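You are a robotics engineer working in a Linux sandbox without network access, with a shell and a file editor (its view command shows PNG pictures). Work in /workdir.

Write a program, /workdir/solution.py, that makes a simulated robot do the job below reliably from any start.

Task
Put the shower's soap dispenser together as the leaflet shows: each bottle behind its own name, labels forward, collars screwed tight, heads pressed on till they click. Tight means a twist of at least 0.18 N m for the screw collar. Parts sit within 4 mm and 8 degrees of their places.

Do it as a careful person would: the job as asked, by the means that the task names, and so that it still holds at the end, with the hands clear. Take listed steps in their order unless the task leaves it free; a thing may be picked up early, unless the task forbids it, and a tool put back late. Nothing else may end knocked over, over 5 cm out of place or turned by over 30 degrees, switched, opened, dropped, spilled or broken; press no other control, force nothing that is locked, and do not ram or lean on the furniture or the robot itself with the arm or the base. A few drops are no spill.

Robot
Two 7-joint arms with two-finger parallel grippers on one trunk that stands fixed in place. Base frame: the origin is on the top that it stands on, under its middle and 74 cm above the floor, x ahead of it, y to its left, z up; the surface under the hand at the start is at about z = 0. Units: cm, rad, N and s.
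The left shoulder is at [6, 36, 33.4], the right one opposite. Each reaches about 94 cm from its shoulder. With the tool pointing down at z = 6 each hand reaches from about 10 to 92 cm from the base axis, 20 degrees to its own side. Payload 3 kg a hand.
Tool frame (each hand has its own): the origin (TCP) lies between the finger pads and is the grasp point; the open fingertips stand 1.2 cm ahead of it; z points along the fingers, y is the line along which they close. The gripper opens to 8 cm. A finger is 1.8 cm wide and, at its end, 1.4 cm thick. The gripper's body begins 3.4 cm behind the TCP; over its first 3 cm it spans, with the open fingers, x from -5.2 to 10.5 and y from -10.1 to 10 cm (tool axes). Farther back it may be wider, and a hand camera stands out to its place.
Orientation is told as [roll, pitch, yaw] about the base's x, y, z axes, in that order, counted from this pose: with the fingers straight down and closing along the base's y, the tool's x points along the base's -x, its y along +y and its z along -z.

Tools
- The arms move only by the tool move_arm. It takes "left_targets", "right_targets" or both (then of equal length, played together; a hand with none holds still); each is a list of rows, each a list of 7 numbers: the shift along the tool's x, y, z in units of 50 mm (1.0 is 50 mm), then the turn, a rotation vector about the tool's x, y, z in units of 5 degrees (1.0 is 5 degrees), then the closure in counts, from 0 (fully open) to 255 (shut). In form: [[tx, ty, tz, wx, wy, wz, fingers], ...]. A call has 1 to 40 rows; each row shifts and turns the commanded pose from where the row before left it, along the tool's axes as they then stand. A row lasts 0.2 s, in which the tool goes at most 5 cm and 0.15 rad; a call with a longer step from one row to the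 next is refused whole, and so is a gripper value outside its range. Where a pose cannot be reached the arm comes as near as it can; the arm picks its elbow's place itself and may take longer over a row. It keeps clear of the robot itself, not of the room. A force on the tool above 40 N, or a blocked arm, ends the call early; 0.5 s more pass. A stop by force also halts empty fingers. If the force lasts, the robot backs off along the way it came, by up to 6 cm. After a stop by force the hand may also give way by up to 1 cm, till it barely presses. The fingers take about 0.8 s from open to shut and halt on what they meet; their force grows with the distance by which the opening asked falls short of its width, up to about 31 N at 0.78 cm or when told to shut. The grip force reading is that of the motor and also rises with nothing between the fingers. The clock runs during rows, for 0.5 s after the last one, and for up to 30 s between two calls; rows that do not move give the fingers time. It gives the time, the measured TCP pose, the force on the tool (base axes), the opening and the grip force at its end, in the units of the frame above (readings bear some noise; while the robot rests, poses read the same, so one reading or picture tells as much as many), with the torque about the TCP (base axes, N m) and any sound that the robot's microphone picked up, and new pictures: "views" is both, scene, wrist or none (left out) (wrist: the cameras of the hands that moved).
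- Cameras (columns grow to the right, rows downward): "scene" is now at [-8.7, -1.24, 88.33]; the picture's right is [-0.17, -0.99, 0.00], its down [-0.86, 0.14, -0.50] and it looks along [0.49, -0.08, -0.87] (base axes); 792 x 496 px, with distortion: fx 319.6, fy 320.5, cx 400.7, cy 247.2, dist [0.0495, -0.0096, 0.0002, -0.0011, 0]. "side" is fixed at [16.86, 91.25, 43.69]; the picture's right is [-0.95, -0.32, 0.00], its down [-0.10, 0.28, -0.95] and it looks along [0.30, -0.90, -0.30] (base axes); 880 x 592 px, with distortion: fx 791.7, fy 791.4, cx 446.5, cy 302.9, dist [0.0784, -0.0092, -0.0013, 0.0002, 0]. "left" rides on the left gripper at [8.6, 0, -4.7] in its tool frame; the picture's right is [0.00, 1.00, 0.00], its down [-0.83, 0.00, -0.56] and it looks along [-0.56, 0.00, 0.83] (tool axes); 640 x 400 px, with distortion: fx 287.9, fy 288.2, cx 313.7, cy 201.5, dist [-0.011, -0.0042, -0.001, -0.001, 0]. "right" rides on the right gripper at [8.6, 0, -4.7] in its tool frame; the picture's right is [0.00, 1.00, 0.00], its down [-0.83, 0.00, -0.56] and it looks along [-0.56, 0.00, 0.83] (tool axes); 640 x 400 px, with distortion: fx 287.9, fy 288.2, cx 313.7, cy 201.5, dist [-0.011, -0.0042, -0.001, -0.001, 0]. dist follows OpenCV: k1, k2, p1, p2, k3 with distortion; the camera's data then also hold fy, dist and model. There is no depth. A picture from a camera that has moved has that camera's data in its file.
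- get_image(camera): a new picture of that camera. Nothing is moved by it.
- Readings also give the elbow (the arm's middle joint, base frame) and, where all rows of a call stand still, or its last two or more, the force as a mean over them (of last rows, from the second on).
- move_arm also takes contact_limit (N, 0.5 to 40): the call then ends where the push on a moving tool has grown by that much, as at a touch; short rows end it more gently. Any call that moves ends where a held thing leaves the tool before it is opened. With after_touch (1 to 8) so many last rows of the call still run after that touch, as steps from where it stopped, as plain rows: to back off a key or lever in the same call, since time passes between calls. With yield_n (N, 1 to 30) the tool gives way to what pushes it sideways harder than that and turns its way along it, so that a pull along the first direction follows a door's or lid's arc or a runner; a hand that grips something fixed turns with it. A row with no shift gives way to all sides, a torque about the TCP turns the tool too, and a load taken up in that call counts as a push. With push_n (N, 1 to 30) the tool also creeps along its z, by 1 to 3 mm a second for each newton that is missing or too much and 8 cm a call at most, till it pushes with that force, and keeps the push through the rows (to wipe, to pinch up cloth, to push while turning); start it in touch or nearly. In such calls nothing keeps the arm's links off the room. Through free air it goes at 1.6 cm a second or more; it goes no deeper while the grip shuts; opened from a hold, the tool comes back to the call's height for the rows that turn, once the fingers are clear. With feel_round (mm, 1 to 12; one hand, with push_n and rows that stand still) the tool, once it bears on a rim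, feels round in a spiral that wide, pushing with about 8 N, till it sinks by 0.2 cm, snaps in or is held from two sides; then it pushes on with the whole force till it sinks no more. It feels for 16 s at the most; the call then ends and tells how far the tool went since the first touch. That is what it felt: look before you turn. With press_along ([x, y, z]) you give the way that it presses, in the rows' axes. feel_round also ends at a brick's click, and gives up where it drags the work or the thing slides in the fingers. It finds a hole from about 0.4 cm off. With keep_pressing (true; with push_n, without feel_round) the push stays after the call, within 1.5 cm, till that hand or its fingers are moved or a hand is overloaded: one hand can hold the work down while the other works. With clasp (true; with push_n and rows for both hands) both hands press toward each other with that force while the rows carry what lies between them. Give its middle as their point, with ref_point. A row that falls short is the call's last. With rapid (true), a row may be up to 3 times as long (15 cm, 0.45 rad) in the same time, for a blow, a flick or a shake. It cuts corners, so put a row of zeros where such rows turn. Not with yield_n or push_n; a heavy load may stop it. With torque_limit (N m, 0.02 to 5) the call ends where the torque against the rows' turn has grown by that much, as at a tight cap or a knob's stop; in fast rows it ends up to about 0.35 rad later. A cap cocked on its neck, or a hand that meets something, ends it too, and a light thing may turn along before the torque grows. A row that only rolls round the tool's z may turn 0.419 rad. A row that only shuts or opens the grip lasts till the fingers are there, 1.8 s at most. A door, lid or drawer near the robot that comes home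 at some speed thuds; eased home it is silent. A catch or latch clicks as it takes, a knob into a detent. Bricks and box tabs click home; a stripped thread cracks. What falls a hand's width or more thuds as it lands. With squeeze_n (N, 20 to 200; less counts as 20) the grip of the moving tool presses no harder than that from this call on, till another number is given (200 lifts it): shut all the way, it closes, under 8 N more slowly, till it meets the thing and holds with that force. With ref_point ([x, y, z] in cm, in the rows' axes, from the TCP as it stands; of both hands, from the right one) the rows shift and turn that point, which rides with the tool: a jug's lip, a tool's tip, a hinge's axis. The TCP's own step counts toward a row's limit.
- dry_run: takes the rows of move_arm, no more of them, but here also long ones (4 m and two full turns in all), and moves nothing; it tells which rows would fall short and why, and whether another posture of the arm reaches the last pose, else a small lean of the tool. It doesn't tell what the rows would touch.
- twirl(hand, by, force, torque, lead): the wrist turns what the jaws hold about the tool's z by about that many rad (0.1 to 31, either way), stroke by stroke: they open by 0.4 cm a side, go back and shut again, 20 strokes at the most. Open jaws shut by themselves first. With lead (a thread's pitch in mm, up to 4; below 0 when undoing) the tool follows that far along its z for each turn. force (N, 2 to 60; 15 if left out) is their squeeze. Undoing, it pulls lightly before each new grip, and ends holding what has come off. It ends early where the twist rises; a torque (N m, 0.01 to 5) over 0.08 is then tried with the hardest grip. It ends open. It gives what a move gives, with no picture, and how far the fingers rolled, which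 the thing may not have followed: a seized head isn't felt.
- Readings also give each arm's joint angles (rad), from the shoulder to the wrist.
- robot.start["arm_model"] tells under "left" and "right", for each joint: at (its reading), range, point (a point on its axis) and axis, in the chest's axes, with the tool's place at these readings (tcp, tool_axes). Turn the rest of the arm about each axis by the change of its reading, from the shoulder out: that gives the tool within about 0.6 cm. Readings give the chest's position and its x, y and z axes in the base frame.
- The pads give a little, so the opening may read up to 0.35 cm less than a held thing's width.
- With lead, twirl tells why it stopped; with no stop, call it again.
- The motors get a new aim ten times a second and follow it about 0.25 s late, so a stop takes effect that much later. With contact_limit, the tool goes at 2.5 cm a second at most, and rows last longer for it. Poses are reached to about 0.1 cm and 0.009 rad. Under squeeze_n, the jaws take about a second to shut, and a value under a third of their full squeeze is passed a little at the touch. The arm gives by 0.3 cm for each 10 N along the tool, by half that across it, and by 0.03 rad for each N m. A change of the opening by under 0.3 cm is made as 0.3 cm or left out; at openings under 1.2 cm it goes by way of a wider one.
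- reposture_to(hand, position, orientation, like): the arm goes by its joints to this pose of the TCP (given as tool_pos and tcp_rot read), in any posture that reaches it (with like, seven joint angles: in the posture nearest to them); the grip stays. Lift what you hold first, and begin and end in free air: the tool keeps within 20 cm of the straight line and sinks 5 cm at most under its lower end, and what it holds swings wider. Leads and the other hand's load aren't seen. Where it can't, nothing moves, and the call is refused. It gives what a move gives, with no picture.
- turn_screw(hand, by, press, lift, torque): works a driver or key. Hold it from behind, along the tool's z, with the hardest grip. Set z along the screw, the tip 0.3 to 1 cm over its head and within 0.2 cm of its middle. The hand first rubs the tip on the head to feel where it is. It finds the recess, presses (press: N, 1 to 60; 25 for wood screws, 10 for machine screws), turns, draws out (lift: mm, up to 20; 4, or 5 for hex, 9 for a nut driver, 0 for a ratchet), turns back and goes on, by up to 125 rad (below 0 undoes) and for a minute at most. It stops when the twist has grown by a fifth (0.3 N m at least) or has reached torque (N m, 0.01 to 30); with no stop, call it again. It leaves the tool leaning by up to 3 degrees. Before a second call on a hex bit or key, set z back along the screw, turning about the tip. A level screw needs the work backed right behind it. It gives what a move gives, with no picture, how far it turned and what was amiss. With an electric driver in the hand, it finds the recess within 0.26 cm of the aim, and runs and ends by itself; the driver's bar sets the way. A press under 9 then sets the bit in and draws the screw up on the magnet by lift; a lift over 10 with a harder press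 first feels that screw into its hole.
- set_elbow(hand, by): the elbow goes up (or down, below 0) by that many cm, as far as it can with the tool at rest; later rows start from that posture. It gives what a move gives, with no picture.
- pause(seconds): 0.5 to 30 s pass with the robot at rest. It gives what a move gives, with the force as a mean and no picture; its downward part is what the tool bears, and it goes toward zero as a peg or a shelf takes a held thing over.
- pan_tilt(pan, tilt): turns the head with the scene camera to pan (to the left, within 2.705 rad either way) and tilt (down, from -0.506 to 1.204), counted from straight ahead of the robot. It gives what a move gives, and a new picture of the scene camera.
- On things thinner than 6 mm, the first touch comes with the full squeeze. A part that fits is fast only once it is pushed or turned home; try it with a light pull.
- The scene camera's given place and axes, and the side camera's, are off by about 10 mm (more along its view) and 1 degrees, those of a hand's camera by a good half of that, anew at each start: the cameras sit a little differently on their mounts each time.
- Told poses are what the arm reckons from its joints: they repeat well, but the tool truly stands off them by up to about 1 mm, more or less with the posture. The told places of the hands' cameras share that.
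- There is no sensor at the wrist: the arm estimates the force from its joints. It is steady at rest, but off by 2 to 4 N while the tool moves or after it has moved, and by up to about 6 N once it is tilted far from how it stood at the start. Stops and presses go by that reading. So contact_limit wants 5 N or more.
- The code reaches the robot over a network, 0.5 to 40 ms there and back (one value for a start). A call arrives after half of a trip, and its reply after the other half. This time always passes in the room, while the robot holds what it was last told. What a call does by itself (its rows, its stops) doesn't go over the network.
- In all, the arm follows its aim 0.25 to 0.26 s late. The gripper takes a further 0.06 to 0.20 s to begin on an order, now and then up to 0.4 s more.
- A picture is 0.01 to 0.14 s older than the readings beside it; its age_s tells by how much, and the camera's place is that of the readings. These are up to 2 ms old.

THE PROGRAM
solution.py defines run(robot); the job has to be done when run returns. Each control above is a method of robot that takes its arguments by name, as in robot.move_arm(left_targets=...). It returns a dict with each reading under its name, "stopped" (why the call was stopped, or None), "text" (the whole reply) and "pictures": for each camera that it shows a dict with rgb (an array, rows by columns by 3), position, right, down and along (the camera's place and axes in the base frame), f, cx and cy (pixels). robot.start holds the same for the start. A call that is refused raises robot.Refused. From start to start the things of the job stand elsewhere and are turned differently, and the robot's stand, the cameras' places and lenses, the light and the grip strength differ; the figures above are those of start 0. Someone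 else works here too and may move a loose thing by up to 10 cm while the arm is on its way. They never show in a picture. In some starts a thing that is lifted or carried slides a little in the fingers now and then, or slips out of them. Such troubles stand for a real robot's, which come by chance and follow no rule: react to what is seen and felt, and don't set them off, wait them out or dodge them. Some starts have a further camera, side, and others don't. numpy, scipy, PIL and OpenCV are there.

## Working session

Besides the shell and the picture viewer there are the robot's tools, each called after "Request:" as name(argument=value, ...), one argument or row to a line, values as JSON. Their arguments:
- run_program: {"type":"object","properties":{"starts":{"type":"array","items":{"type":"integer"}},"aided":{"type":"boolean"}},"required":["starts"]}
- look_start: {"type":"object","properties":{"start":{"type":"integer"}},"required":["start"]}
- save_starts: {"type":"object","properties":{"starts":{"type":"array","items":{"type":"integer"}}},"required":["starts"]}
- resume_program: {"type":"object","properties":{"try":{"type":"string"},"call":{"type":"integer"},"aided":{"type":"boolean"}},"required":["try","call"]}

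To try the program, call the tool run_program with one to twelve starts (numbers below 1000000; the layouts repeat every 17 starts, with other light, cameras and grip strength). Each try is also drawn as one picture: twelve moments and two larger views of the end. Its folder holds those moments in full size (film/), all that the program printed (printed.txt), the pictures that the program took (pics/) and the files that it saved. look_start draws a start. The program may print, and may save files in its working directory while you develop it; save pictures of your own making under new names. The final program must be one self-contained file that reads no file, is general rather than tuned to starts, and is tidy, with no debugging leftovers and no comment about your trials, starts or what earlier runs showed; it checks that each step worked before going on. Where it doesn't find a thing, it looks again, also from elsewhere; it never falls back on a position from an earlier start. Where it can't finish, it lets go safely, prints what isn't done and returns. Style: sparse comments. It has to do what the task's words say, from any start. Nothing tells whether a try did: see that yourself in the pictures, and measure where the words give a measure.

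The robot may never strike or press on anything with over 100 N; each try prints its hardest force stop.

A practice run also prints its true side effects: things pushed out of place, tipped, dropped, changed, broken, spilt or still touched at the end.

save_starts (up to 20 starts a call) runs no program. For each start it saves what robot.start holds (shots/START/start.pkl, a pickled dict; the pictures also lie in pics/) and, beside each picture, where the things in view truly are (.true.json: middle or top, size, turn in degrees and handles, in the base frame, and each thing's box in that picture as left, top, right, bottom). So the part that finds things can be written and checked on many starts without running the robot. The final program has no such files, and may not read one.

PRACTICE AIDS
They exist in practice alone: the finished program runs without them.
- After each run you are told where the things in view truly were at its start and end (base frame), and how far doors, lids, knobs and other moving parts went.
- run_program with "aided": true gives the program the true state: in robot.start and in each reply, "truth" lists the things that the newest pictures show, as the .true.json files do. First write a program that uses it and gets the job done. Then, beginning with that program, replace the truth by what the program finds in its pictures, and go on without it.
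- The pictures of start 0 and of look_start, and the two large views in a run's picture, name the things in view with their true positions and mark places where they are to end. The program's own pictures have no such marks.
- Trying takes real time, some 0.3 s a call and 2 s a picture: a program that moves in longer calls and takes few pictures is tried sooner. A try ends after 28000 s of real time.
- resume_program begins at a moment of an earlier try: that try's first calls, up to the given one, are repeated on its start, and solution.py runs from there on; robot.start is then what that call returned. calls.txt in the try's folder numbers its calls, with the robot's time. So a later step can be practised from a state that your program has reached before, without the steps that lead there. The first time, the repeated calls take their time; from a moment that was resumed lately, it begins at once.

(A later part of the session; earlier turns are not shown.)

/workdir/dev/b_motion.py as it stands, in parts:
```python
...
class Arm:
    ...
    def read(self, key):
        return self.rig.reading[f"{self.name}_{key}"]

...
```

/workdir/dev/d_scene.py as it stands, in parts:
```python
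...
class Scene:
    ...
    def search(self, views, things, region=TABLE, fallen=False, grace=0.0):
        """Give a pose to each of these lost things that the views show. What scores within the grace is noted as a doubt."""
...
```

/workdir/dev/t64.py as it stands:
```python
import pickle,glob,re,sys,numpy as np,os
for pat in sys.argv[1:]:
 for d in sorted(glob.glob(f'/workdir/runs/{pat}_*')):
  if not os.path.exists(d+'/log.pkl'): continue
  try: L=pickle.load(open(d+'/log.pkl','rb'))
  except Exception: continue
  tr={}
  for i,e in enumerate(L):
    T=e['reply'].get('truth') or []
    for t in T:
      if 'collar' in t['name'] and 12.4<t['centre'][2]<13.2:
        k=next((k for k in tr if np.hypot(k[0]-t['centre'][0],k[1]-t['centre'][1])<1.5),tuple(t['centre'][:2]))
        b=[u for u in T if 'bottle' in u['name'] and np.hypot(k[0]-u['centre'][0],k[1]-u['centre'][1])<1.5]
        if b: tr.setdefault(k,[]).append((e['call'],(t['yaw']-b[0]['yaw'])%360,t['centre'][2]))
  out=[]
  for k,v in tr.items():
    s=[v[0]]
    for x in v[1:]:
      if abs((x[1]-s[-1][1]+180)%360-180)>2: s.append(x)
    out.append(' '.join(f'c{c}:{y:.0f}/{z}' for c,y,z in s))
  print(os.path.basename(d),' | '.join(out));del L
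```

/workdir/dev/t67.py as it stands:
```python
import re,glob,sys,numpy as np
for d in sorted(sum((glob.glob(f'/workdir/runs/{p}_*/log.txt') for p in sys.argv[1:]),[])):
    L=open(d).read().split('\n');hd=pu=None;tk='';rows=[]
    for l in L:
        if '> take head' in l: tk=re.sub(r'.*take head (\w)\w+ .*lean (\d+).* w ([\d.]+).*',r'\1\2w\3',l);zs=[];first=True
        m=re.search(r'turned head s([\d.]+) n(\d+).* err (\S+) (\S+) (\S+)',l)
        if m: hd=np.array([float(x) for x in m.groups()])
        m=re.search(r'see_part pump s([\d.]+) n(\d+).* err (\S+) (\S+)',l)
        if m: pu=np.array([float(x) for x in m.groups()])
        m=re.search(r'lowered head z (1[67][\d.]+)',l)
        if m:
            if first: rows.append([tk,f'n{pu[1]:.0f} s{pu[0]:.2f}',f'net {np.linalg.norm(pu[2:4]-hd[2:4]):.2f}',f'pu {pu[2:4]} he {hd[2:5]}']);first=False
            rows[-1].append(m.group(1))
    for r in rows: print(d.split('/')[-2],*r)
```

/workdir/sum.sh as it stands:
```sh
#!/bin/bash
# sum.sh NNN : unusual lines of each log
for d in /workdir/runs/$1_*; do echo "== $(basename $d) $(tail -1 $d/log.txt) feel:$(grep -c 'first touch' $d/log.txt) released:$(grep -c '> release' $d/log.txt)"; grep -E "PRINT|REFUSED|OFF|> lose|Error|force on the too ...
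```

Request:
run_program(
  starts=[66,70,78,83,84,86,90,94],
  aided=true,
)

```text
start 66: the program ran to its end; ended at 915 s after 628 calls; force stops 4, the hardest at 68 N; side effects: none; picture: runs/046_start66/film.png
truly, at the start (base frame, cm): dispenser caddy middle [30.6, 11.7, 1.8], turned 110.0 degrees; drip tray middle [14.7, 10.9, 1.1], turned -84.0 degrees; green dispenser bottle middle [23.0, 45.1, 6.1], turned 46.0 degrees; dip pump middle [43.3, -8.7, 8.8], turned -106.0 degrees; orange dispenser bottle middle [26.5, 31.5, 6.1], turned -105.0 degrees; dip pump middle [41.6, -14.5, 8.8], turned -106.0 degrees; blue dispenser bottle middle [37.5, 33.5, 6.1], turned 116.0 degrees; dip pump middle [40.0, -20.2, 8.8], turned -106.0 degrees; screw collar middle [29.5, -12.5, 1.0], turned 95.0 degrees; pump head middle [24.3, -5.1, 1.1], turned -87.0 degrees; screw collar middle [30.4, -19.2, 1.0], turned 67.0 degrees; pump head middle [4.6, -11.3, 1.1], turned -86.0 degrees; screw collar middle [27.2, -24.8, 1.0], turned 90.0 degrees; pump head middle [8.5, -22.1, 1.1], turned -119.0 degrees; leaflet middle [58.8, 26.4, 13.3], turned -94.0 degrees; pump stand middle [41.6, -14.5, 6.1], turned -106.0 degrees
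truly, at the end (base frame, cm): dispenser caddy middle [30.6, 11.7, 1.8], turned 110.0 degrees; drip tray middle [33.8, 12.8, 3.9], turned 110.0 degrees; green dispenser bottle middle [57.9, -17.2, 6.1], turned -69.0 degrees; dip pump middle [25.4, 18.1, 9.8], turned -98.0 degrees; orange dispenser bottle middle [28.0, 10.7, 7.1], turned 110.0 degrees; dip pump middle [28.1, 10.8, 9.8], turned -70.0 degrees; blue dispenser bottle middle [25.3, 18.0, 7.1], turned 110.0 degrees; dip pump middle [57.9, -17.1, 8.8], turned 73.0 degrees; screw collar middle [57.9, -17.2, 12.6], turned -90.0 degrees; pump head middle [24.3, -5.1, 1.1], turned -87.0 degrees; screw collar middle [30.4, -19.2, 1.0], turned 67.0 degrees; pump head middle [4.6, -11.3, 1.1], turned -86.0 degrees; screw collar middle [27.2, -24.8, 1.0], turned 90.0 degrees; pump head middle [8.5, -22.1, 1.1], turned -119.0 degrees
Not done: putting the collar in its place, and what comes after it; the arm keeps meeting something that has not been seen

start 70: the program ran to its end; ended at 1180 s after 570 calls; force stops 0; side effects: none; picture: runs/046_start70/film.png
truly, at the start (base frame, cm): dispenser caddy middle [46.0, -17.8, 1.8], turned 177.0 degrees; drip tray middle [19.0, -18.7, 1.1], turned 26.0 degrees; green dispenser bottle middle [44.7, 18.5, 6.1], turned -61.0 degrees; dip pump middle [46.0, -40.2, 8.8], turned -81.0 degrees; orange dispenser bottle middle [27.0, -3.0, 6.1], turned 32.0 degrees; dip pump middle [47.0, -46.2, 8.8], turned -81.0 degrees; blue dispenser bottle middle [31.5, 11.8, 6.1], turned 172.0 degrees; dip pump middle [47.9, -52.1, 8.8], turned -81.0 degrees; screw collar middle [33.1, -32.2, 1.0], turned 90.0 degrees; pump head middle [22.9, -33.6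, 1.1], turned -64.0 degrees; screw collar middle [39.0, -31.5, 1.0], turned 75.0 degrees; pump head middle [25.9, -41.4, 1.1], turned 91.0 degrees; screw collar middle [34.0, -49.9, 1.0], turned 81.0 degrees; pump head middle [33.5, -43.4, 1.1], turned -72.0 degrees; leaflet middle [62.8, 15.9, 13.3], turned -100.0 degrees; pump stand middle [47.0, -46.2, 6.1], turned -81.0 degrees
truly, at the end (base frame, cm): dispenser caddy middle [46.0, -17.8, 1.8], turned 177.0 degrees; drip tray middle [46.3, -14.4, 3.9], turned -3.0 degrees; green dispenser bottle middle [53.7, -21.0, 7.1], turned 177.0 degrees; dip pump middle [38.0, -20.1, 9.8], turned -49.0 degrees; orange dispenser bottle middle [45.9, -20.6, 7.1], turned 177.0 degrees; dip pump middle [45.9, -20.6, 9.8], turned -52.0 degrees; blue dispenser bottle middle [38.0, -20.1, 7.1], turned 177.0 degrees; dip pump middle [53.6, -20.9, 9.8], turned -46.0 degrees; screw collar middle [53.7, -21.0, 12.7], turned 96.0 degrees; pump head middle [38.1, -18.6, 17.5], turned 176.0 degrees; screw collar middle [45.9, -20.6, 12.7], turned 98.0 degrees; pump head middle [46.0, -19.1, 17.5], turned 177.0 degrees; screw collar middle [38.0, -20.1, 12.7], turned 68.0 degrees; pump head middle [53.8, -19.5, 17.5], turned 176.0 degrees

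start 78: the program ran to its end; ended at 1030 s after 479 calls; force stops 0; side effects: none; picture: runs/046_start78/film.png
truly, at the start (base frame, cm): dispenser caddy middle [39.7, 1.5, 1.8], turned -175.0 degrees; drip tray middle [28.0, -14.6, 1.1], turned 179.0 degrees; green dispenser bottle middle [39.6, 24.1, 6.1], turned -122.0 degrees; dip pump middle [50.7, -23.6, 8.8], turned -88.0 degrees; orange dispenser bottle middle [17.8, 8.1, 6.1], turned -138.0 degrees; dip pump middle [51.0, -29.6, 8.8], turned -88.0 degrees; blue dispenser bottle middle [30.6, 13.9, 6.1], turned 126.0 degrees; dip pump middle [51.2, -35.6, 8.8], turned -88.0 degrees; screw collar middle [40.4, -26.0, 1.0], turned -82.0 degrees; pump head middle [20.7, -24.0, 1.1], turned -62.0 degrees; screw collar middle [31.6, -25.5, 1.0], turned -95.0 degrees; pump head middle [13.4, -24.0, 1.1], turned -77.0 degrees; screw collar middle [34.0, -36.4, 1.0], turned 121.0 degrees; pump head middle [26.1, -38.8, 1.1], turned -89.0 degrees; leaflet middle [67.5, 19.5, 13.3], turned -100.0 degrees; pump stand middle [51.0, -29.6, 6.1], turned -88.0 degrees
truly, at the end (base frame, cm): dispenser caddy middle [39.7, 1.5, 1.8], turned -175.0 degrees; drip tray middle [39.5, 4.9, 3.9], turned -175.0 degrees; green dispenser bottle middle [47.7, -0.7, 7.1], turned -175.0 degrees; dip pump middle [32.1, -1.9, 9.8], turned -58.0 degrees; orange dispenser bottle middle [39.9, -1.3, 7.1], turned -175.0 degrees; dip pump middle [39.9, -1.2, 9.8], turned -55.0 degrees; blue dispenser bottle middle [32.2, -1.9, 7.1], turned -174.0 degrees; dip pump middle [47.7, -0.7, 9.8], turned -59.0 degrees; screw collar middle [47.7, -0.7, 12.7], turned -51.0 degrees; pump head middle [47.6,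 0.7, 17.4], turned -175.0 degrees; screw collar middle [39.9, -1.3, 12.7], turned -65.0 degrees; pump head middle [32.0, -0.5, 17.5], turned -175.0 degrees; screw collar middle [32.2, -1.9, 12.7], turned 47.0 degrees; pump head middle [39.8, 0.2, 17.5], turned -176.0 degrees

start 83: the program ran to its end; ended at 1284 s after 604 calls; force stops 0; side effects: none; picture: runs/046_start83/film.png
truly, at the start (base frame, cm): dispenser caddy middle [30.6, 11.7, 1.8], turned 110.0 degrees; drip tray middle [14.7, 10.9, 1.1], turned -84.0 degrees; green dispenser bottle middle [23.0, 45.1, 6.1], turned 46.0 degrees; dip pump middle [43.3, -8.7, 8.8], turned -106.0 degrees; orange dispenser bottle middle [26.5, 31.5, 6.1], turned -105.0 degrees; dip pump middle [41.6, -14.5, 8.8], turned -106.0 degrees; blue dispenser bottle middle [37.5, 33.5, 6.1], turned 116.0 degrees; dip pump middle [40.0, -20.2, 8.8], turned -106.0 degrees; screw collar middle [29.5, -12.4, 1.0], turned 95.0 degrees; pump head middle [24.3, -5.1, 1.1], turned -87.0 degrees; screw collar middle [30.4, -19.2, 1.0], turned 67.0 degrees; pump head middle [4.6, -11.3, 1.1], turned -86.0 degrees; screw collar middle [27.3, -24.8, 1.0], turned 90.0 degrees; pump head middle [8.5, -22.1, 1.1], turned -119.0 degrees; leaflet middle [58.8, 26.5, 13.3], turned -94.0 degrees; pump stand middle [41.6, -14.5, 6.1], turned -106.0 degrees
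truly, at the end (base frame, cm): dispenser caddy middle [30.6, 11.7, 1.8], turned 110.0 degrees; drip tray middle [33.8, 12.9, 3.9], turned 110.0 degrees; green dispenser bottle middle [30.6, 3.3, 7.1], turned 110.0 degrees; dip pump middle [25.3, 18.1, 9.8], turned -89.0 degrees; orange dispenser bottle middle [27.9, 10.8, 7.1], turned 111.0 degrees; dip pump middle [27.9, 10.7, 9.8], turned -60.0 degrees; blue dispenser bottle middle [25.3, 18.1, 7.1], turned 110.0 degrees; dip pump middle [30.7, 3.3, 9.8], turned -69.0 degrees; screw collar middle [27.9, 10.8, 12.7], turned 155.0 degrees; pump head middle [32.1, 3.8, 17.4], turned 110.0 degrees; screw collar middle [25.3, 18.1, 12.7], turned -173.0 degrees; pump head middle [29.3, 11.2, 17.4], turned 111.0 degrees; screw collar middle [30.6, 3.3, 12.7], turned 105.0 degrees; pump head middle [26.7, 18.6, 17.5], turned 110.0 degrees

start 84: the program ran to its end; ended at 1040 s after 482 calls; force stops 0; side effects: none; picture: runs/046_start84/film.png
truly, at the start (base frame, cm): dispenser caddy middle [38.4, 0.9, 1.8], turned 83.0 degrees; drip tray middle [24.6, -3.9, 1.1], turned -104.0 degrees; green dispenser bottle middle [41.8, 31.8, 6.1], turned -110.0 degrees; dip pump middle [53.4, -20.7, 8.8], turned -88.0 degrees; orange dispenser bottle middle [24.6, 12.4, 6.1], turned -133.0 degrees; dip pump middle [53.6, -26.7, 8.8], turned -88.0 degrees; blue dispenser bottle middle [37.2, 21.3, 6.1], turned -162.0 degrees; dip pump middle [53.8, -32.7, 8.8], turned -88.0 degrees; screw collar middle [40.4, -17.4, 1.0], turned 96.0 degrees; pump head middle [27.5, -18.1, 1.1], turned -105.0 degrees; screw collar middle [34.1, -19.0, 1.0], turned 100.0 degrees; pump head middle [29.6, -26.4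, 1.1], turned -136.0 degrees; screw collar middle [42.8, -23.2, 1.0], turned 67.0 degrees; pump head middle [13.2, -24.7, 1.1], turned -65.0 degrees; leaflet middle [66.7, 30.4, 13.3], turned -92.0 degrees; pump stand middle [53.6, -26.7, 6.1], turned -88.0 degrees
truly, at the end (base frame, cm): dispenser caddy middle [38.4, 0.9, 1.8], turned 83.0 degrees; drip tray middle [41.7, 0.6, 3.9], turned -97.0 degrees; green dispenser bottle middle [34.6, -6.5, 7.1], turned 83.0 degrees; dip pump middle [36.6, 9.0, 9.8], turned -55.0 degrees; orange dispenser bottle middle [35.6, 1.3, 7.1], turned 83.0 degrees; dip pump middle [35.6, 1.3, 9.8], turned -52.0 degrees; blue dispenser bottle middle [36.6, 9.1, 7.1], turned 83.0 degrees; dip pump middle [34.7, -6.5, 9.8], turned -45.0 degrees; screw collar middle [35.6, 1.3, 12.7], turned 106.0 degrees; pump head middle [36.2, -6.7, 17.4], turned 84.0 degrees; screw collar middle [36.6, 9.1, 12.7], turned 83.0 degrees; pump head middle [37.1, 1.1, 17.5], turned 82.0 degrees; screw collar middle [34.6, -6.5, 12.7], turned 49.0 degrees; pump head middle [38.1, 8.8, 17.4], turned 83.0 degrees

start 86: the program ran to its end; ended at 1644 s after 782 calls; force stops 0; side effects: none; picture: runs/046_start86/film.png
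truly, at the start (base frame, cm): dispenser caddy middle [58.0, 5.6, 1.8], turned 179.0 degrees; drip tray middle [15.8, 4.4, 1.1], turned 80.0 degrees; green dispenser bottle middle [26.1, 30.4, 6.1], turned -93.0 degrees; dip pump middle [48.1, -14.0, 8.8], turned -62.0 degrees; orange dispenser bottle middle [37.2, 37.5, 6.1], turned -14.0 degrees; dip pump middle [50.9, -19.3, 8.8], turned -62.0 degrees; blue dispenser bottle middle [36.8, 22.7, 6.1], turned 96.0 degrees; dip pump middle [53.7, -24.7, 8.8], turned -62.0 degrees; screw collar middle [26.9, 2.0, 1.0], turned 118.0 degrees; pump head middle [31.4, -4.2, 1.1], turned -114.0 degrees; screw collar middle [37.9, -12.4, 1.0], turned 99.0 degrees; pump head middle [27.6, -10.4, 1.1], turned -71.0 degrees; screw collar middle [34.6, -22.7, 1.0], turned 60.0 degrees; pump head middle [15.5, -11.3, 1.1], turned -123.0 degrees; leaflet middle [62.1, 39.5, 13.3], turned -91.0 degrees; pump stand middle [50.9, -19.3, 6.1], turned -62.0 degrees
truly, at the end (base frame, cm): dispenser caddy middle [58.0, 5.6, 1.8], turned 179.0 degrees; drip tray middle [58.1, 9.0, 3.9], turned 179.0 degrees; green dispenser bottle middle [65.9, 2.5, 7.1], turned 179.0 degrees; dip pump middle [50.2, 2.9, 9.8], turned -46.0 degrees; orange dispenser bottle middle [58.1, 2.7, 7.1], turned 179.0 degrees; dip pump middle [58.1, 2.7, 9.8], turned -50.0 degrees; blue dispenser bottle middle [50.2, 2.9, 7.1], turned 180.0 degrees; dip pump middle [65.9, 2.5, 9.8], turned -47.0 degrees; screw collar middle [58.1, 2.7, 12.7], turned -176.0 degrees; pump head middle [58.1, 4.2, 17.5], turned 179.0 degrees; screw collar middle [65.9, 2.5, 12.7], turned 121.0 degrees; pump head middle [65.9, 4.0, 17.4], turned 179.0 degrees; screw collar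 middle [50.2, 2.9, 12.7], turned 85.0 degrees; pump head middle [50.2, 4.4, 17.5], turned 180.0 degrees

start 90: the program ran to its end; ended at 1107 s after 530 calls; force stops 0; side effects: none; picture: runs/046_start90/film.png
truly, at the start (base frame, cm): dispenser caddy middle [44.9, -17.0, 1.8], turned -176.0 degrees; drip tray middle [26.8, -4.5, 1.1], turned 173.0 degrees; green dispenser bottle middle [40.4, 25.9, 6.1], turned -100.0 degrees; dip pump middle [43.0, -35.3, 8.8], turned -79.0 degrees; orange dispenser bottle middle [22.8, 7.3, 6.1], turned -112.0 degrees; dip pump middle [44.2, -41.2, 8.8], turned -79.0 degrees; blue dispenser bottle middle [33.2, 15.5, 6.1], turned -134.0 degrees; dip pump middle [45.4, -47.1, 8.8], turned -79.0 degrees; screw collar middle [27.1, -18.4, 1.0], turned 115.0 degrees; pump head middle [17.4, -21.5, 1.1], turned -83.0 degrees; screw collar middle [34.3, -33.2, 1.0], turned 106.0 degrees; pump head middle [21.0, -26.6, 1.1], turned -113.0 degrees; screw collar middle [32.4, -43.1, 1.0], turned 82.0 degrees; pump head middle [25.2, -42.7, 1.1], turned -97.0 degrees; pump stand middle [44.2, -41.2, 6.1], turned -79.0 degrees; leaflet middle [66.3, 17.6, 13.3], turned -82.0 degrees
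truly, at the end (base frame, cm): dispenser caddy middle [44.9, -17.0, 1.8], turned -176.0 degrees; drip tray middle [44.8, -13.7, 3.9], turned -176.0 degrees; green dispenser bottle middle [53.0, -19.2, 7.1], turned -175.0 degrees; dip pump middle [37.5, -20.5, 9.8], turned -72.0 degrees; orange dispenser bottle middle [45.2, -19.9, 7.1], turned -176.0 degrees; dip pump middle [45.3, -19.9, 9.8], turned -57.0 degrees; blue dispenser bottle middle [37.4, -20.4, 7.1], turned -176.0 degrees; dip pump middle [53.0, -19.2, 9.8], turned -42.0 degrees; screw collar middle [53.0, -19.2, 12.7], turned 144.0 degrees; pump head middle [45.1, -18.4, 17.4], turned -175.0 degrees; screw collar middle [45.2, -19.9, 12.7], turned 120.0 degrees; pump head middle [37.4, -19.0, 17.4], turned -176.0 degrees; screw collar middle [37.4, -20.4, 12.7], turned -114.0 degrees; pump head middle [52.9, -17.7, 17.5], turned -176.0 degrees

start 94: the program ran to its end; ended at 1196 s after 605 calls; force stops 0; side effects: none; picture: runs/046_start94/film.png
truly, at the start (base frame, cm): dispenser caddy middle [54.9, 3.4, 1.8], turned -6.0 degrees; drip tray middle [29.6, 15.7, 1.1], turned -67.0 degrees; green dispenser bottle middle [44.2, 40.9, 6.1], turned 52.0 degrees; dip pump middle [44.5, -11.7, 8.8], turned -80.0 degrees; orange dispenser bottle middle [25.7, 30.1, 6.1], turned -99.0 degrees; dip pump middle [45.5, -17.6, 8.8], turned -80.0 degrees; blue dispenser bottle middle [47.9, 22.4, 6.1], turned 172.0 degrees; dip pump middle [46.5, -23.5, 8.8], turned -80.0 degrees; screw collar middle [35.3, -2.8, 1.0], turned 98.0 degrees; pump head middle [25.7, -1.4, 1.1], turned -56.0 degrees; screw collar middle [35.1, -13.0, 1.0], turned 72.0 degrees; pump head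 middle [20.6, -12.6, 1.1], turned 168.0 degrees; screw collar middle [35.4, -24.9, 1.0], turned 55.0 degrees; pump head middle [16.3, -21.3, 1.1], turned 54.0 degrees; leaflet middle [65.3, 40.7, 13.3], turned -85.0 degrees; pump stand middle [45.5, -17.6, 6.1], turned -80.0 degrees
truly, at the end (base frame, cm): dispenser caddy middle [54.9, 3.4, 1.8], turned -6.0 degrees; drip tray middle [54.6, 0.1, 3.9], turned 174.0 degrees; green dispenser bottle middle [47.5, 6.9, 7.1], turned -6.0 degrees; dip pump middle [63.0, 5.4, 9.8], turned -51.0 degrees; orange dispenser bottle middle [55.2, 6.1, 7.1], turned -4.0 degrees; dip pump middle [55.1, 6.1, 9.8], turned -49.0 degrees; blue dispenser bottle middle [63.0, 5.4, 7.1], turned -5.0 degrees; dip pump middle [47.5, 6.9, 9.8], turned -45.0 degrees; screw collar middle [47.5, 6.9, 12.7], turned 119.0 degrees; pump head middle [62.9, 3.9, 17.4], turned -5.0 degrees; screw collar middle [55.2, 6.1, 12.7], turned 88.0 degrees; pump head middle [47.3, 5.3, 17.4], turned -5.0 degrees; screw collar middle [63.0, 5.4, 12.7], turned 90.0 degrees; pump head middle [55.3, 4.6, 17.5], turned 6.0 degrees
```

```bash
cd /workdir && ./sum.sh 046 130 12 | grep -v "lose"; cd dev; python t64.py 046; python t67.py 046 | cut -c1-110 | awk '{print $1,$2,$3,$4,$5,$6,$NF}' | column -c 200; tail -22 ../runs/046_start94/log.txt | cut -c1-150
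```

```text
== 046_start66 [ 914.5 c628] cpu 108 feel:0 released:10
[ 225.9 c104] PRINT the green bottle has been put down, to be taken anew
[ 316.9 c163] PRINT the orange bottle has been put down, to be taken anew
[ 664.5 c404] PRINT the collar does not go into its place
[ 730.8 c470] PRINT the collar does not go into its place
[ 796.2 c536] PRINT the collar does not go into its place
[ 864.5 c602] PRINT the collar does not go into its place
[ 875.5 c609] PRINT the collar met something over its place
[ 883.6 c613] PRINT the collar met something over its place
[ 892.9 c617] REFUSED move_arm the arm keeps meeting something that has not been seen {} from None
[ 892.9 c617] PRINT Not done: putting the collar in its place, and what comes after it; the arm keeps meeting something that has n
[ 901.0 c620] REFUSED move_arm the arm keeps meeting something that has not been seen {} from None
[ 901.0 c620] PRINT the arm keeps meeting something that has not been seen
== 046_start70 [1179.7 c570] cpu 115 feel:0 released:14
[ 818.0 c382] PRINT the collar does not go into its place
[1136.9 c539] PRINT the head has been put down, to be taken anew
== 046_start78 [1029.5 c479] cpu 107 feel:0 released:13
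== 046_start83 [1284.4 c604] cpu 141 feel:0 released:16
[ 232.5 c103] PRINT the green bottle has been put down, to be taken anew
[ 326.0 c162] PRINT the orange bottle has been put down, to be taken anew
[1232.8 c569] PRINT the head has been put down, to be taken anew
== 046_start84 [1039.5 c482] cpu 100 feel:0 released:13
== 046_start86 [1643.5 c782] cpu 199 feel:0 released:14
[ 218.6 c102] PRINT the green bottle has slipped out of the left hand
[1191.1 c567] PRINT the caddy is not where it was
[1207.7 c577] PRINT the head has been put down, to be taken anew
[1241.5 c596] PRINT the caddy is not where it was
[1384.5 c657] PRINT the head has slipped out of the right hand
[1437.1 c679]   OFF right [2.2  0.33] [37.1 10.3  3.6] [ 1.175  0.618 -0.187  2.166 -0.482  0.326  1.74 ]
[1438.8 c681] PRINT no hand could take the head from where it was
[1495.3 c702]   OFF left [2.04 0.58] [36.3 -0.2  3.6] [ 0.756  0.531  0.206  2.279 -1.037  0.744 -0.485]
== 046_start90 [1107.4 c530] cpu 116 feel:0 released:14
[1052.8 c494] PRINT the head has been put down, to be taken anew
== 046_start94 [1195.9 c605] cpu 125 feel:0 released:15
[ 244.1 c131] PRINT the orange bottle has been put down, to be taken anew
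[ 305.5 c176] PRINT the blue bottle has slipped out of the right hand
[ 959.7 c445] PRINT the head has slipped out of the right hand
[1000.8 c465] PRINT the head is not where it was
[1136.2 c564] PRINT the head has been put down, to be taken anew
046_start66 c610:344/12.7 c614:336/12.7 c624:339/12.6
046_start70 c309:278/12.7 | c350:281/12.7 | c423:251/12.7
046_start78 c306:124/12.7 | c347:109/12.7 | c388:222/12.7
046_start83 c378:355/12.7 | c422:44/12.7 | c477:76/12.7
046_start84 c299:326/12.7 | c340:23/12.7 | c383:0/12.7
046_start86 c371:302/12.7 | c412:5/12.7 | c454:265/12.7
046_start90 c306:319/12.7 | c356:296/12.7 | c401:62/12.7
046_start94 c345:124/12.7 | c386:92/12.7 | c427:95/12.7
[1175.6 c589]     v141 turned head s0.97 n85 moved 0.02/0.8 err -0.05 0.09 0.06 yaw 0.1 tilt 0/0.3
[1175.6 c589]     v141 follow caddy s0.83 n214 moved 0.01/0.0 err -0.06 -0.03 0.00 yaw 0.2 tilt 0/0.0
[1175.6 c589]     v141 see_part collar s0.68 n42 moved 0.01/0.0 err -0.05 0.08 -0.05 yaw 0.2 tilt 0/0.0
[1175.6 c589]     v141 see_part pump s0.88 n25 moved 0.03/0.0 err -0.06 0.02 -0.00 yaw 0.2 tilt 0/0.0
[1178.2 c591]     v142 turned head s0.96 n85 moved 0.03/0.8 err -0.03 0.03 -0.01 yaw 0.0 tilt 0/0.3
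[1178.2 c591]     v142 follow caddy s0.85 n157 moved 0.15/0.4 err -0.03 0.12 0.00 yaw -0.2 tilt 0/0.0
[1178.2 c591]     v142 see_part collar s0.69 n70 moved 0.11/0.0 err -0.04 0.07 -0.05 yaw -0.2 tilt 0/0.0
[1178.2 c591]     v142 see_part pump s0.96 n26 moved 0.03/0.0 err -0.07 -0.01 -0.00 yaw -0.2 tilt 0/0.0
[1181.3 c593]   lowered head z 17.06 short 0.13 F [0.6, -0.4, 2.3]
[1182.2 c594]   push z 17.01 F [0.0, -1.4, 6.9]
[1183.1 c595]   push z 16.94 F [-0.9, -2.3, 10.0]
[1184.0 c596]   push z 16.89 F [-0.8, -2.7, 12.6]
[1184.9 c597]   push z 16.82 F [-2.0, -3.0, 15.9]
[1185.8 c598]    move_arm right stopped: None heard: snap [63.07, 5.51, 18.24] [0.3, -0.5, 13.9] 2.09
[1185.8 c598]   push z 16.49 F [0.3, -0.5, 13.9]
[1186.7 c599]   push z 16.48 F [1.4, 0.5, 8.2]
[1186.7 c599] > release tcp z 18.23 over seat 0.03 tilt 0 floor 16.4
[1189.8 c602]     v143 <genexpr> head s0.87 n81 moved 0.07/0.1 err -0.05 0.02 0.23 yaw -1.1 tilt 3/0.0
[1189.8 c602]     v143 <genexpr> head s0.15 n127 moved 0.38/0.1 err -0.42 -0.15 5.73 yaw -1.1 tilt 3/0.2
[1189.8 c602]     v143 inspect head s0.85 n81 moved 0.04/0.6 err -0.07 0.01 0.25 yaw -0.6 tilt 3/0.0
[1189.8 c602]     v143 inspect head s0.89 n81 moved 0.09/0.5 err -0.05 0.04 0.21 yaw -0.8 tilt 3/0.3
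[1195.9 c605] cpu 125bash: column: command not found
```

```bash
cd /workdir && awk '/> take collar/{f=1} f' runs/046_start66/log.txt | cut -c1-170 | head -64
```

```text
[ 559.3 c322] > take collar left cost 2.4 at [ 29.5 -12.3   0. ] lean 0 tilt 0 rel 0 w 3.35 direct True
[ 580.6 c331]     v78 follow collar s1.00 n65 moved 0.22/0.0 err 0.13 0.05 0.00 yaw 0.0 tilt 0/0.0
[ 585.0 c335]     v79 follow collar s1.00 n101 moved 0.09/0.0 err 0.17 -0.03 0.00 yaw 0.0 tilt 0/0.0
[ 589.7 c339] > put 24
[ 596.2 c343]     v80 turned collar s0.90 n115 moved 0.02/0.0 err 0.14 -0.08 -0.01 yaw 0.0 tilt 0/0.1
[ 596.2 c343]     v80 follow caddy s0.84 n223 moved 0.09/1.0 err -0.01 0.08 0.00 yaw 0.1 tilt 0/0.0
[ 596.2 c343]     v80 see_part green bottle s0.54 n87 moved 0.09/0.0 err -0.01 0.09 -0.00 yaw 0.1 tilt 0/0.0
[ 598.3 c345]     v81 turned collar s0.90 n115 moved 0.06/0.0 err 0.13 -0.12 -0.01 yaw 0.2 tilt 0/0.2
[ 598.3 c345]     v81 follow caddy s0.96 n191 moved 0.04/0.1 err 0.00 0.12 0.00 yaw 0.0 tilt 0/0.0
[ 598.3 c345]     v81 see_part green bottle s0.58 n86 moved 0.07/0.0 err 0.02 0.07 -0.00 yaw 0.0 tilt 0/0.0
[ 600.4 c347]     v82 turned collar s0.90 n115 moved 0.08/0.0 err 0.14 -0.12 -0.02 yaw 0.2 tilt 0/0.2
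[ 600.4 c347]     v82 follow caddy s0.96 n192 moved 0.01/0.0 err 0.00 0.13 0.00 yaw 0.0 tilt 0/0.0
[ 600.4 c347]     v82 see_part green bottle s0.55 n86 moved 0.02/0.0 err 0.04 0.06 -0.00 yaw 0.0 tilt 0/0.0
[ 606.0 c350]    move_arm left stopped:  row 7 (left hand): TOUCH heard: None [30.69, 3.43, 14.91] [0.7, -1.9, 0.9] 3.3
[ 606.0 c350]   lowered collar z 13.16 short 0.59 F [0.7, -1.9, 0.9]
[ 606.9 c351]     v83 turned collar s0.93 n83 moved 0.35/0.0 err 0.15 0.02 0.11 yaw -0.3 tilt 1/0.4
[ 610.3 c354]    move_arm left stopped:  row 7 (left hand): TOUCH heard: None [30.57, 3.51, 14.94] [-0.6, -1.7, 0.5] 3.3
[ 610.3 c354]   lowered collar z 13.19 short 0.62 F [-0.6, -1.7, 0.5]
[ 611.2 c355]     v84 turned collar s0.96 n85 moved 0.32/0.0 err 0.00 -0.00 0.18 yaw 0.2 tilt 1/0.1
[ 614.7 c358]    move_arm left stopped:  row 7 (left hand): TOUCH heard: None [30.8, 3.31, 14.89] [-0.4, -0.7, -0.6] 3.3
[ 614.7 c358]   lowered collar z 13.14 short 0.57 F [-0.4, -0.7, -0.6]
[ 615.6 c359]     v85 turned collar s0.95 n83 moved 0.32/0.0 err 0.07 -0.02 0.11 yaw 0.2 tilt 0/0.2
[ 619.0 c362]    move_arm left stopped:  row 7 (left hand): TOUCH heard: None [30.57, 3.33, 14.91] [1.4, -1.0, 1.0] 3.26
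[ 619.0 c362]   lowered collar z 13.16 short 0.59 F [1.4, -1.0, 1.0]
[ 620.7 c363]     v86 turned collar s0.95 n84 moved 0.37/0.0 err 0.09 -0.00 0.12 yaw -0.3 tilt 1/0.1
[ 624.1 c366]    move_arm left stopped:  row 7 (left hand): TOUCH heard: None [30.82, 3.42, 14.9] [-1.1, -1.0, -0.9] 3.26
[ 624.1 c366]   lowered collar z 13.15 short 0.57 F [-1.1, -1.0, -0.9]
[ 625.0 c367]     v87 turned collar s0.96 n81 moved 0.35/0.0 err 0.05 -0.07 0.10 yaw -0.0 tilt 0/0.4
[ 628.3 c370]    move_arm left stopped:  row 6 (left hand): TOUCH heard: None [30.66, 3.26, 14.91] [0.4, -1.7, -1.2] 3.26
[ 628.3 c370]   lowered collar z 13.16 short 0.59 F [0.4, -1.7, -1.2]
[ 629.2 c371]     v88 turned collar s0.94 n81 moved 0.37/0.0 err 0.13 -0.04 0.10 yaw 0.1 tilt 0/0.3
[ 632.7 c374]    move_arm left stopped:  row 7 (left hand): TOUCH heard: None [30.68, 3.49, 14.94] [0.1, -1.8, 0.4] 3.26
[ 632.7 c374]   lowered collar z 13.19 short 0.62 F [0.1, -1.8, 0.4]
[ 633.6 c375]     v89 turned collar s0.97 n84 moved 0.37/0.0 err 0.05 -0.00 0.18 yaw 0.2 tilt 1/0.2
[ 637.0 c378]    move_arm left stopped:  row 7 (left hand): TOUCH heard: None [30.6, 3.43, 14.94] [0.0, -0.5, 0.6] 3.26
[ 637.0 c378]   lowered collar z 13.19 short 0.62 F [0.0, -0.5, 0.6]
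[ 637.9 c379]     v90 turned collar s0.94 n83 moved 0.37/0.0 err -0.01 0.04 0.14 yaw 0.1 tilt 1/0.2
[ 641.3 c382]    move_arm left stopped:  row 7 (left hand): TOUCH heard: None [30.48, 3.55, 14.97] [0.6, -1.6, 0.2] 3.26
[ 641.3 c382]   lowered collar z 13.22 short 0.65 F [0.6, -1.6, 0.2]
[ 642.2 c383]     v91 turned collar s0.95 n87 moved 0.36/0.0 err 0.02 0.05 0.24 yaw -0.3 tilt 2/0.2
[ 645.7 c386]    move_arm left stopped:  row 7 (left hand): TOUCH heard: None [30.9, 3.28, 14.91] [0.8, -1.1, 2.2] 3.26
[ 645.7 c386]   lowered collar z 13.16 short 0.59 F [0.8, -1.1, 2.2]
[ 646.6 c387]     v92 turned collar s0.96 n70 moved 0.37/0.0 err 0.15 -0.05 0.09 yaw -0.2 tilt 0/0.1
[ 649.8 c390]    move_arm left stopped:  row 6 (left hand): TOUCH heard: None [30.38, 3.29, 15.01] [0.2, 0.2, 0.6] 3.26
[ 649.8 c390]   lowered collar z 13.26 short 0.69 F [0.2, 0.2, 0.6]
[ 650.7 c391]     v93 turned collar s0.90 n87 moved 0.38/0.0 err 0.06 0.05 0.23 yaw 0.2 tilt 2/0.6
[ 654.3 c394]    move_arm left stopped:  row 8 (left hand): TOUCH heard: None [30.87, 3.44, 14.91] [-0.4, -2.2, 1.3] 3.26
[ 654.3 c394]   lowered collar z 13.16 short 0.58 F [-0.4, -2.2, 1.3]
[ 655.2 c395]     v94 turned collar s0.94 n77 moved 0.37/0.0 err 0.12 -0.06 0.13 yaw 0.2 tilt 0/0.4
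[ 658.5 c398]    move_arm left stopped:  row 7 (left hand): TOUCH heard: None [30.65, 3.14, 14.89] [0.2, -1.3, 0.1] 3.26
[ 658.5 c398]   lowered collar z 13.14 short 0.57 F [0.2, -1.3, 0.1]
[ 659.5 c399]     v95 turned collar s0.91 n76 moved 0.40/0.0 err 0.05 0.06 0.11 yaw -0.3 tilt 1/0.5
[ 662.8 c402]    move_arm left stopped:  row 6 (left hand): TOUCH heard: None [30.7, 3.62, 14.94] [1.4, -0.5, -0.3] 3.26
[ 662.8 c402]   lowered collar z 13.19 short 0.61 F [1.4, -0.5, -0.3]
[ 663.7 c403]     v96 turned collar s0.94 n86 moved 0.37/0.0 err -0.02 0.10 0.17 yaw 0.2 tilt 2/0.6
[ 664.5 c404] PRINT the collar does not go into its place
[ 666.8 c406]     v97 turned collar s0.67 n113 moved 0.35/0.0 err -0.02 0.09 0.17 yaw 0.2 tilt 1/0.5
[ 666.8 c406] > put 24
[ 673.0 c410]     v98 turned collar s0.55 n112 moved 0.02/0.0 err 0.09 0.04 0.18 yaw -0.2 tilt 1/0.3
[ 673.0 c410]     v98 see_part green bottle s0.15 n83 moved 0.04/0.0 err 0.07 0.05 -5.80 yaw 75.0 tilt 1/0.0
[ 675.3 c412]     v99 turned collar s0.58 n112 moved 0.03/0.0 err -0.02 -0.03 0.15 yaw -0.3 tilt 2/0.2
[ 675.3 c412]     v99 see_part green bottle s0.16 n83 moved 0.03/0.0 err 0.06 0.15 -5.80 yaw 75.0 tilt 2/0.0
[ 677.4 c414]     v100 turned collar s0.54 n112 moved 0.04/0.0 err 0.09 0.08 0.19 yaw 0.2 tilt 2/0.1
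[ 677.4 c414]     v100 see_part green bottle s0.15 n84 moved 0.03/0.0 err 0.10 0.16 -5.60 yaw 75.0 tilt 2/0.0
```

```bash
cd /workdir/dev && cat > t80.py <<'EOF'
import re,glob,numpy as np
S={}
for f in sorted(glob.glob('/workdir/runs/02[4-8]_*/log.txt')+glob.glob('/workdir/runs/04[56]_*/log.txt')):
    L=open(f).read().split('\n');seq=[]
    for i,l in enumerate(L):
        if '> put' in l: ok=re.search(r'put (1|2|24)$',l);seq=[]
        m=re.search(r'lowered (?:\w+ )?(\w+) z (\S+)',l)
        if m and ok and m.group(1)!='head':
            k,z=m.group(1),float(m.group(2))-{'collar':12.7,'pump':13.2,'bottle':1.0,'tray':2.8}[m.group(1)]
            t=re.search(r'turned .* s([\d.]+) n(\d+) moved ([\d.]+)/\S+ err (\S+) (\S+) (\S+) .*tilt (\d+)',L[i+1])
            if t:
                seq.append(z);S.setdefault(k,[]).append((z,float(t.group(1)),float(t.group(3)),float(t.group(6)),len(seq),f.split('/')[-2],t.group(7),l[9:14]))
for k,v in S.items():
    a=np.array([x[:5] for x in v]);g=a[(np.abs(a[:,0])<.25)&(a[:,4]==1)]
    print(k,'n',len(g),'z',g[:,0].mean().round(2),g[:,0].std().round(2),'score pct',np.percentile(g[:,1],[5,50]),'moved pct',np.percentile(g[:,2],[50,90,100]),'zerr',np.percentile(g[:,3],[0,10,50,90,100]))
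    for x in v:
        if x[4]<3 and (abs(x[0])>.25 or x[2]>.25): print('   ',x[5],x[7],'#',x[4],'h %.2f s %.2f moved %.2f zerr %.2f'%x[:4],'tilt',x[6])
EOF
python t80.py | head -70
```

```text
tray n 42 z 0.05 0.07 score pct [0.563 0.735] moved pct [0.1   0.159 0.21 ] zerr [-0.12  -0.08   0.06   0.099  0.27 ]
    027_start35 83]   # 2 h 0.70 s 0.65 moved 0.07 zerr 0.58 tilt 2
    027_start37 81]   # 2 h 0.84 s 0.80 moved 0.07 zerr 0.38 tilt 1
    045_start66 75]   # 1 h 0.27 s 0.68 moved 0.03 zerr 0.28 tilt 0
    045_start66 79]   # 2 h 0.71 s 0.61 moved 0.07 zerr 0.72 tilt 2
bottle n 114 z 0.01 0.02 score pct [0.6365 0.775 ] moved pct [0.1  0.15 0.19] zerr [-0.17  -0.1   -0.03   0.027  0.17 ]
pump n 111 z 0.0 0.02 score pct [0.405 0.67 ] moved pct [0.06 0.1  0.17] zerr [-0.09 -0.04  0.01  0.05  0.12]
    024_start11 366]  # 1 h 0.35 s 0.15 moved 0.12 zerr 0.37 tilt 4
    024_start11 370]  # 2 h 0.34 s 0.17 moved 0.09 zerr 0.33 tilt 3
    024_start15 320]  # 1 h -1.16 s 0.77 moved 0.17 zerr -0.11 tilt 11
    024_start17 279]  # 1 h -1.10 s 0.84 moved 0.08 zerr -0.07 tilt 0
collar n 79 z 0.0 0.03 score pct [0.586 0.76 ] moved pct [0.07 0.1  0.17] zerr [-0.07 -0.02  0.03  0.07  0.21]
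    027_start36 285]  # 1 h 0.28 s 0.66 moved 0.05 zerr -0.01 tilt 0
    027_start36 331]  # 1 h 0.43 s 0.69 moved 0.07 zerr 0.07 tilt 1
    027_start36 335]  # 2 h 0.48 s 0.71 moved 0.07 zerr 0.11 tilt 1
    027_start36 382]  # 1 h 0.48 s 0.30 moved 0.04 zerr 0.11 tilt 3
    027_start36 386]  # 2 h 0.31 s 0.23 moved 0.04 zerr 0.28 tilt 9
    027_start36 400]  # 1 h 0.54 s 0.69 moved 0.05 zerr 0.08 tilt 0
    027_start36 404]  # 2 h 0.55 s 0.72 moved 0.06 zerr 0.04 tilt 1
    027_start37 319]  # 1 h 0.48 s 0.70 moved 0.09 zerr 0.05 tilt 1
    027_start37 323]  # 2 h 0.41 s 0.55 moved 0.10 zerr 0.13 tilt 4
    027_start38 282]  # 1 h 0.42 s 0.70 moved 0.08 zerr 0.07 tilt 1
    027_start38 286]  # 2 h 0.46 s 0.69 moved 0.07 zerr 0.09 tilt 2
    027_start38 373]  # 1 h 0.44 s 0.76 moved 0.08 zerr 0.11 tilt 2
    027_start38 377]  # 2 h 0.39 s 0.68 moved 0.07 zerr 0.13 tilt 4
    027_start49 511]  # 1 h 0.48 s 0.43 moved 0.08 zerr 0.05 tilt 0
    027_start49 515]  # 2 h 0.44 s 0.40 moved 0.05 zerr 0.18 tilt 3
    028_start36 331]  # 1 h 0.47 s 0.62 moved 0.06 zerr 0.03 tilt 0
    028_start36 335]  # 2 h 0.56 s 0.68 moved 0.09 zerr 0.02 tilt 0
    028_start36 382]  # 1 h 0.52 s 0.25 moved 0.03 zerr 0.23 tilt 5
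    028_start36 386]  # 2 h 0.37 s 0.27 moved 0.05 zerr 0.25 tilt 6
    028_start37 316]  # 1 h 0.47 s 0.70 moved 0.12 zerr 0.04 tilt 1
    028_start37 320]  # 2 h 0.50 s 0.71 moved 0.09 zerr 0.15 tilt 1
    028_start39 273]  # 1 h 0.44 s 0.93 moved 0.02 zerr 0.10 tilt 2
    028_start39 277]  # 2 h 0.48 s 0.91 moved 0.03 zerr 0.09 tilt 2
    028_start39 323]  # 1 h 0.43 s 0.84 moved 0.05 zerr 0.07 tilt 0
    028_start39 327]  # 2 h 0.48 s 0.85 moved 0.04 zerr 0.03 tilt 0
    028_start40 409]  # 1 h 0.41 s 0.69 moved 0.03 zerr 0.03 tilt 1
    028_start40 413]  # 2 h 0.47 s 0.69 moved 0.06 zerr 0.11 tilt 1
    028_start40 459]  # 1 h 0.46 s 0.83 moved 0.07 zerr 0.01 tilt 0
    028_start40 463]  # 2 h 0.52 s 0.81 moved 0.07 zerr -0.02 tilt 0
    028_start48 279]  # 1 h 0.49 s 0.79 moved 0.07 zerr 0.01 tilt 0
    028_start48 283]  # 2 h 0.48 s 0.80 moved 0.07 zerr 0.02 tilt 0
    045_start64 443]  # 1 h 0.27 s 0.87 moved 0.23 zerr 0.05 tilt 0
    045_start64 447]  # 2 h 0.30 s 0.90 moved 0.19 zerr 0.13 tilt 1
    045_start66 508]  # 1 h 0.42 s 0.78 moved 0.08 zerr 0.10 tilt 3
    045_start68 279]  # 1 h 0.40 s 0.45 moved 0.08 zerr 0.19 tilt 6
    045_start68 283]  # 2 h 0.50 s 0.74 moved 0.04 zerr 0.23 tilt 3
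    045_start70 332]  # 1 h 0.48 s 0.76 moved 0.02 zerr -0.01 tilt 0
    045_start70 336]  # 2 h 0.53 s 0.75 moved 0.05 zerr 0.00 tilt 1
    045_start72 275]  # 1 h 0.34 s 0.65 moved 0.06 zerr 0.08 tilt 1
    045_start72 321]  # 1 h 0.38 s 0.78 moved 0.05 zerr 0.02 tilt 0
    045_start76 388]  # 1 h 0.49 s 0.49 moved 0.14 zerr 0.18 tilt 5
    045_start76 392]  # 2 h 0.50 s 0.68 moved 0.08 zerr 0.14 tilt 2
    045_start76 437]  # 1 h 0.38 s 0.76 moved 0.09 zerr 0.14 tilt 2
    045_start76 441]  # 2 h 0.36 s 0.68 moved 0.07 zerr 0.19 tilt 3
    045_start79 323]  # 1 h 0.34 s 0.73 moved 0.06 zerr 0.00 tilt 0
    046_start66 350]  # 1 h 0.46 s 0.93 moved 0.35 zerr 0.11 tilt 1
    046_start66 354]  # 2 h 0.49 s 0.96 moved 0.32 zerr 0.18 tilt 1
    046_start70 284]  # 1 h 0.52 s 0.76 moved 0.02 zerr 0.00 tilt 1
    046_start70 288]  # 2 h 0.59 s 0.77 moved 0.03 zerr 0.01 tilt 1
    046_start70 376]  # 1 h 0.42 s 0.29 moved 0.06 zerr 0.24 tilt 6
    046_start70 380]  # 2 h 0.31 s 0.34 moved 0.04 zerr 0.23 tilt 6
    046_start70 395]  # 1 h 0.46 s 0.51 moved 0.19 zerr 0.06 tilt 4
    046_start70 399]  # 2 h 0.46 s 0.51 moved 0.18 zerr 0.05 tilt 4
    046_start83 344]  # 1 h 0.40 s 0.73 moved 0.09 zerr 0.11 tilt 0
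    046_start83 348]  # 2 h 0.47 s 0.75 moved 0.08 zerr 0.06 tilt 0
    046_start83 449]  # 1 h 0.44 s 0.45 moved 0.07 zerr 0.10 tilt 0
    046_start83 453]  # 2 h 0.49 s 0.39 moved 0.05 zerr 0.12 tilt 2
    046_start90 273]  # 1 h 0.43 s 0.85 moved 0.08 zerr 0.13 tilt 2
```

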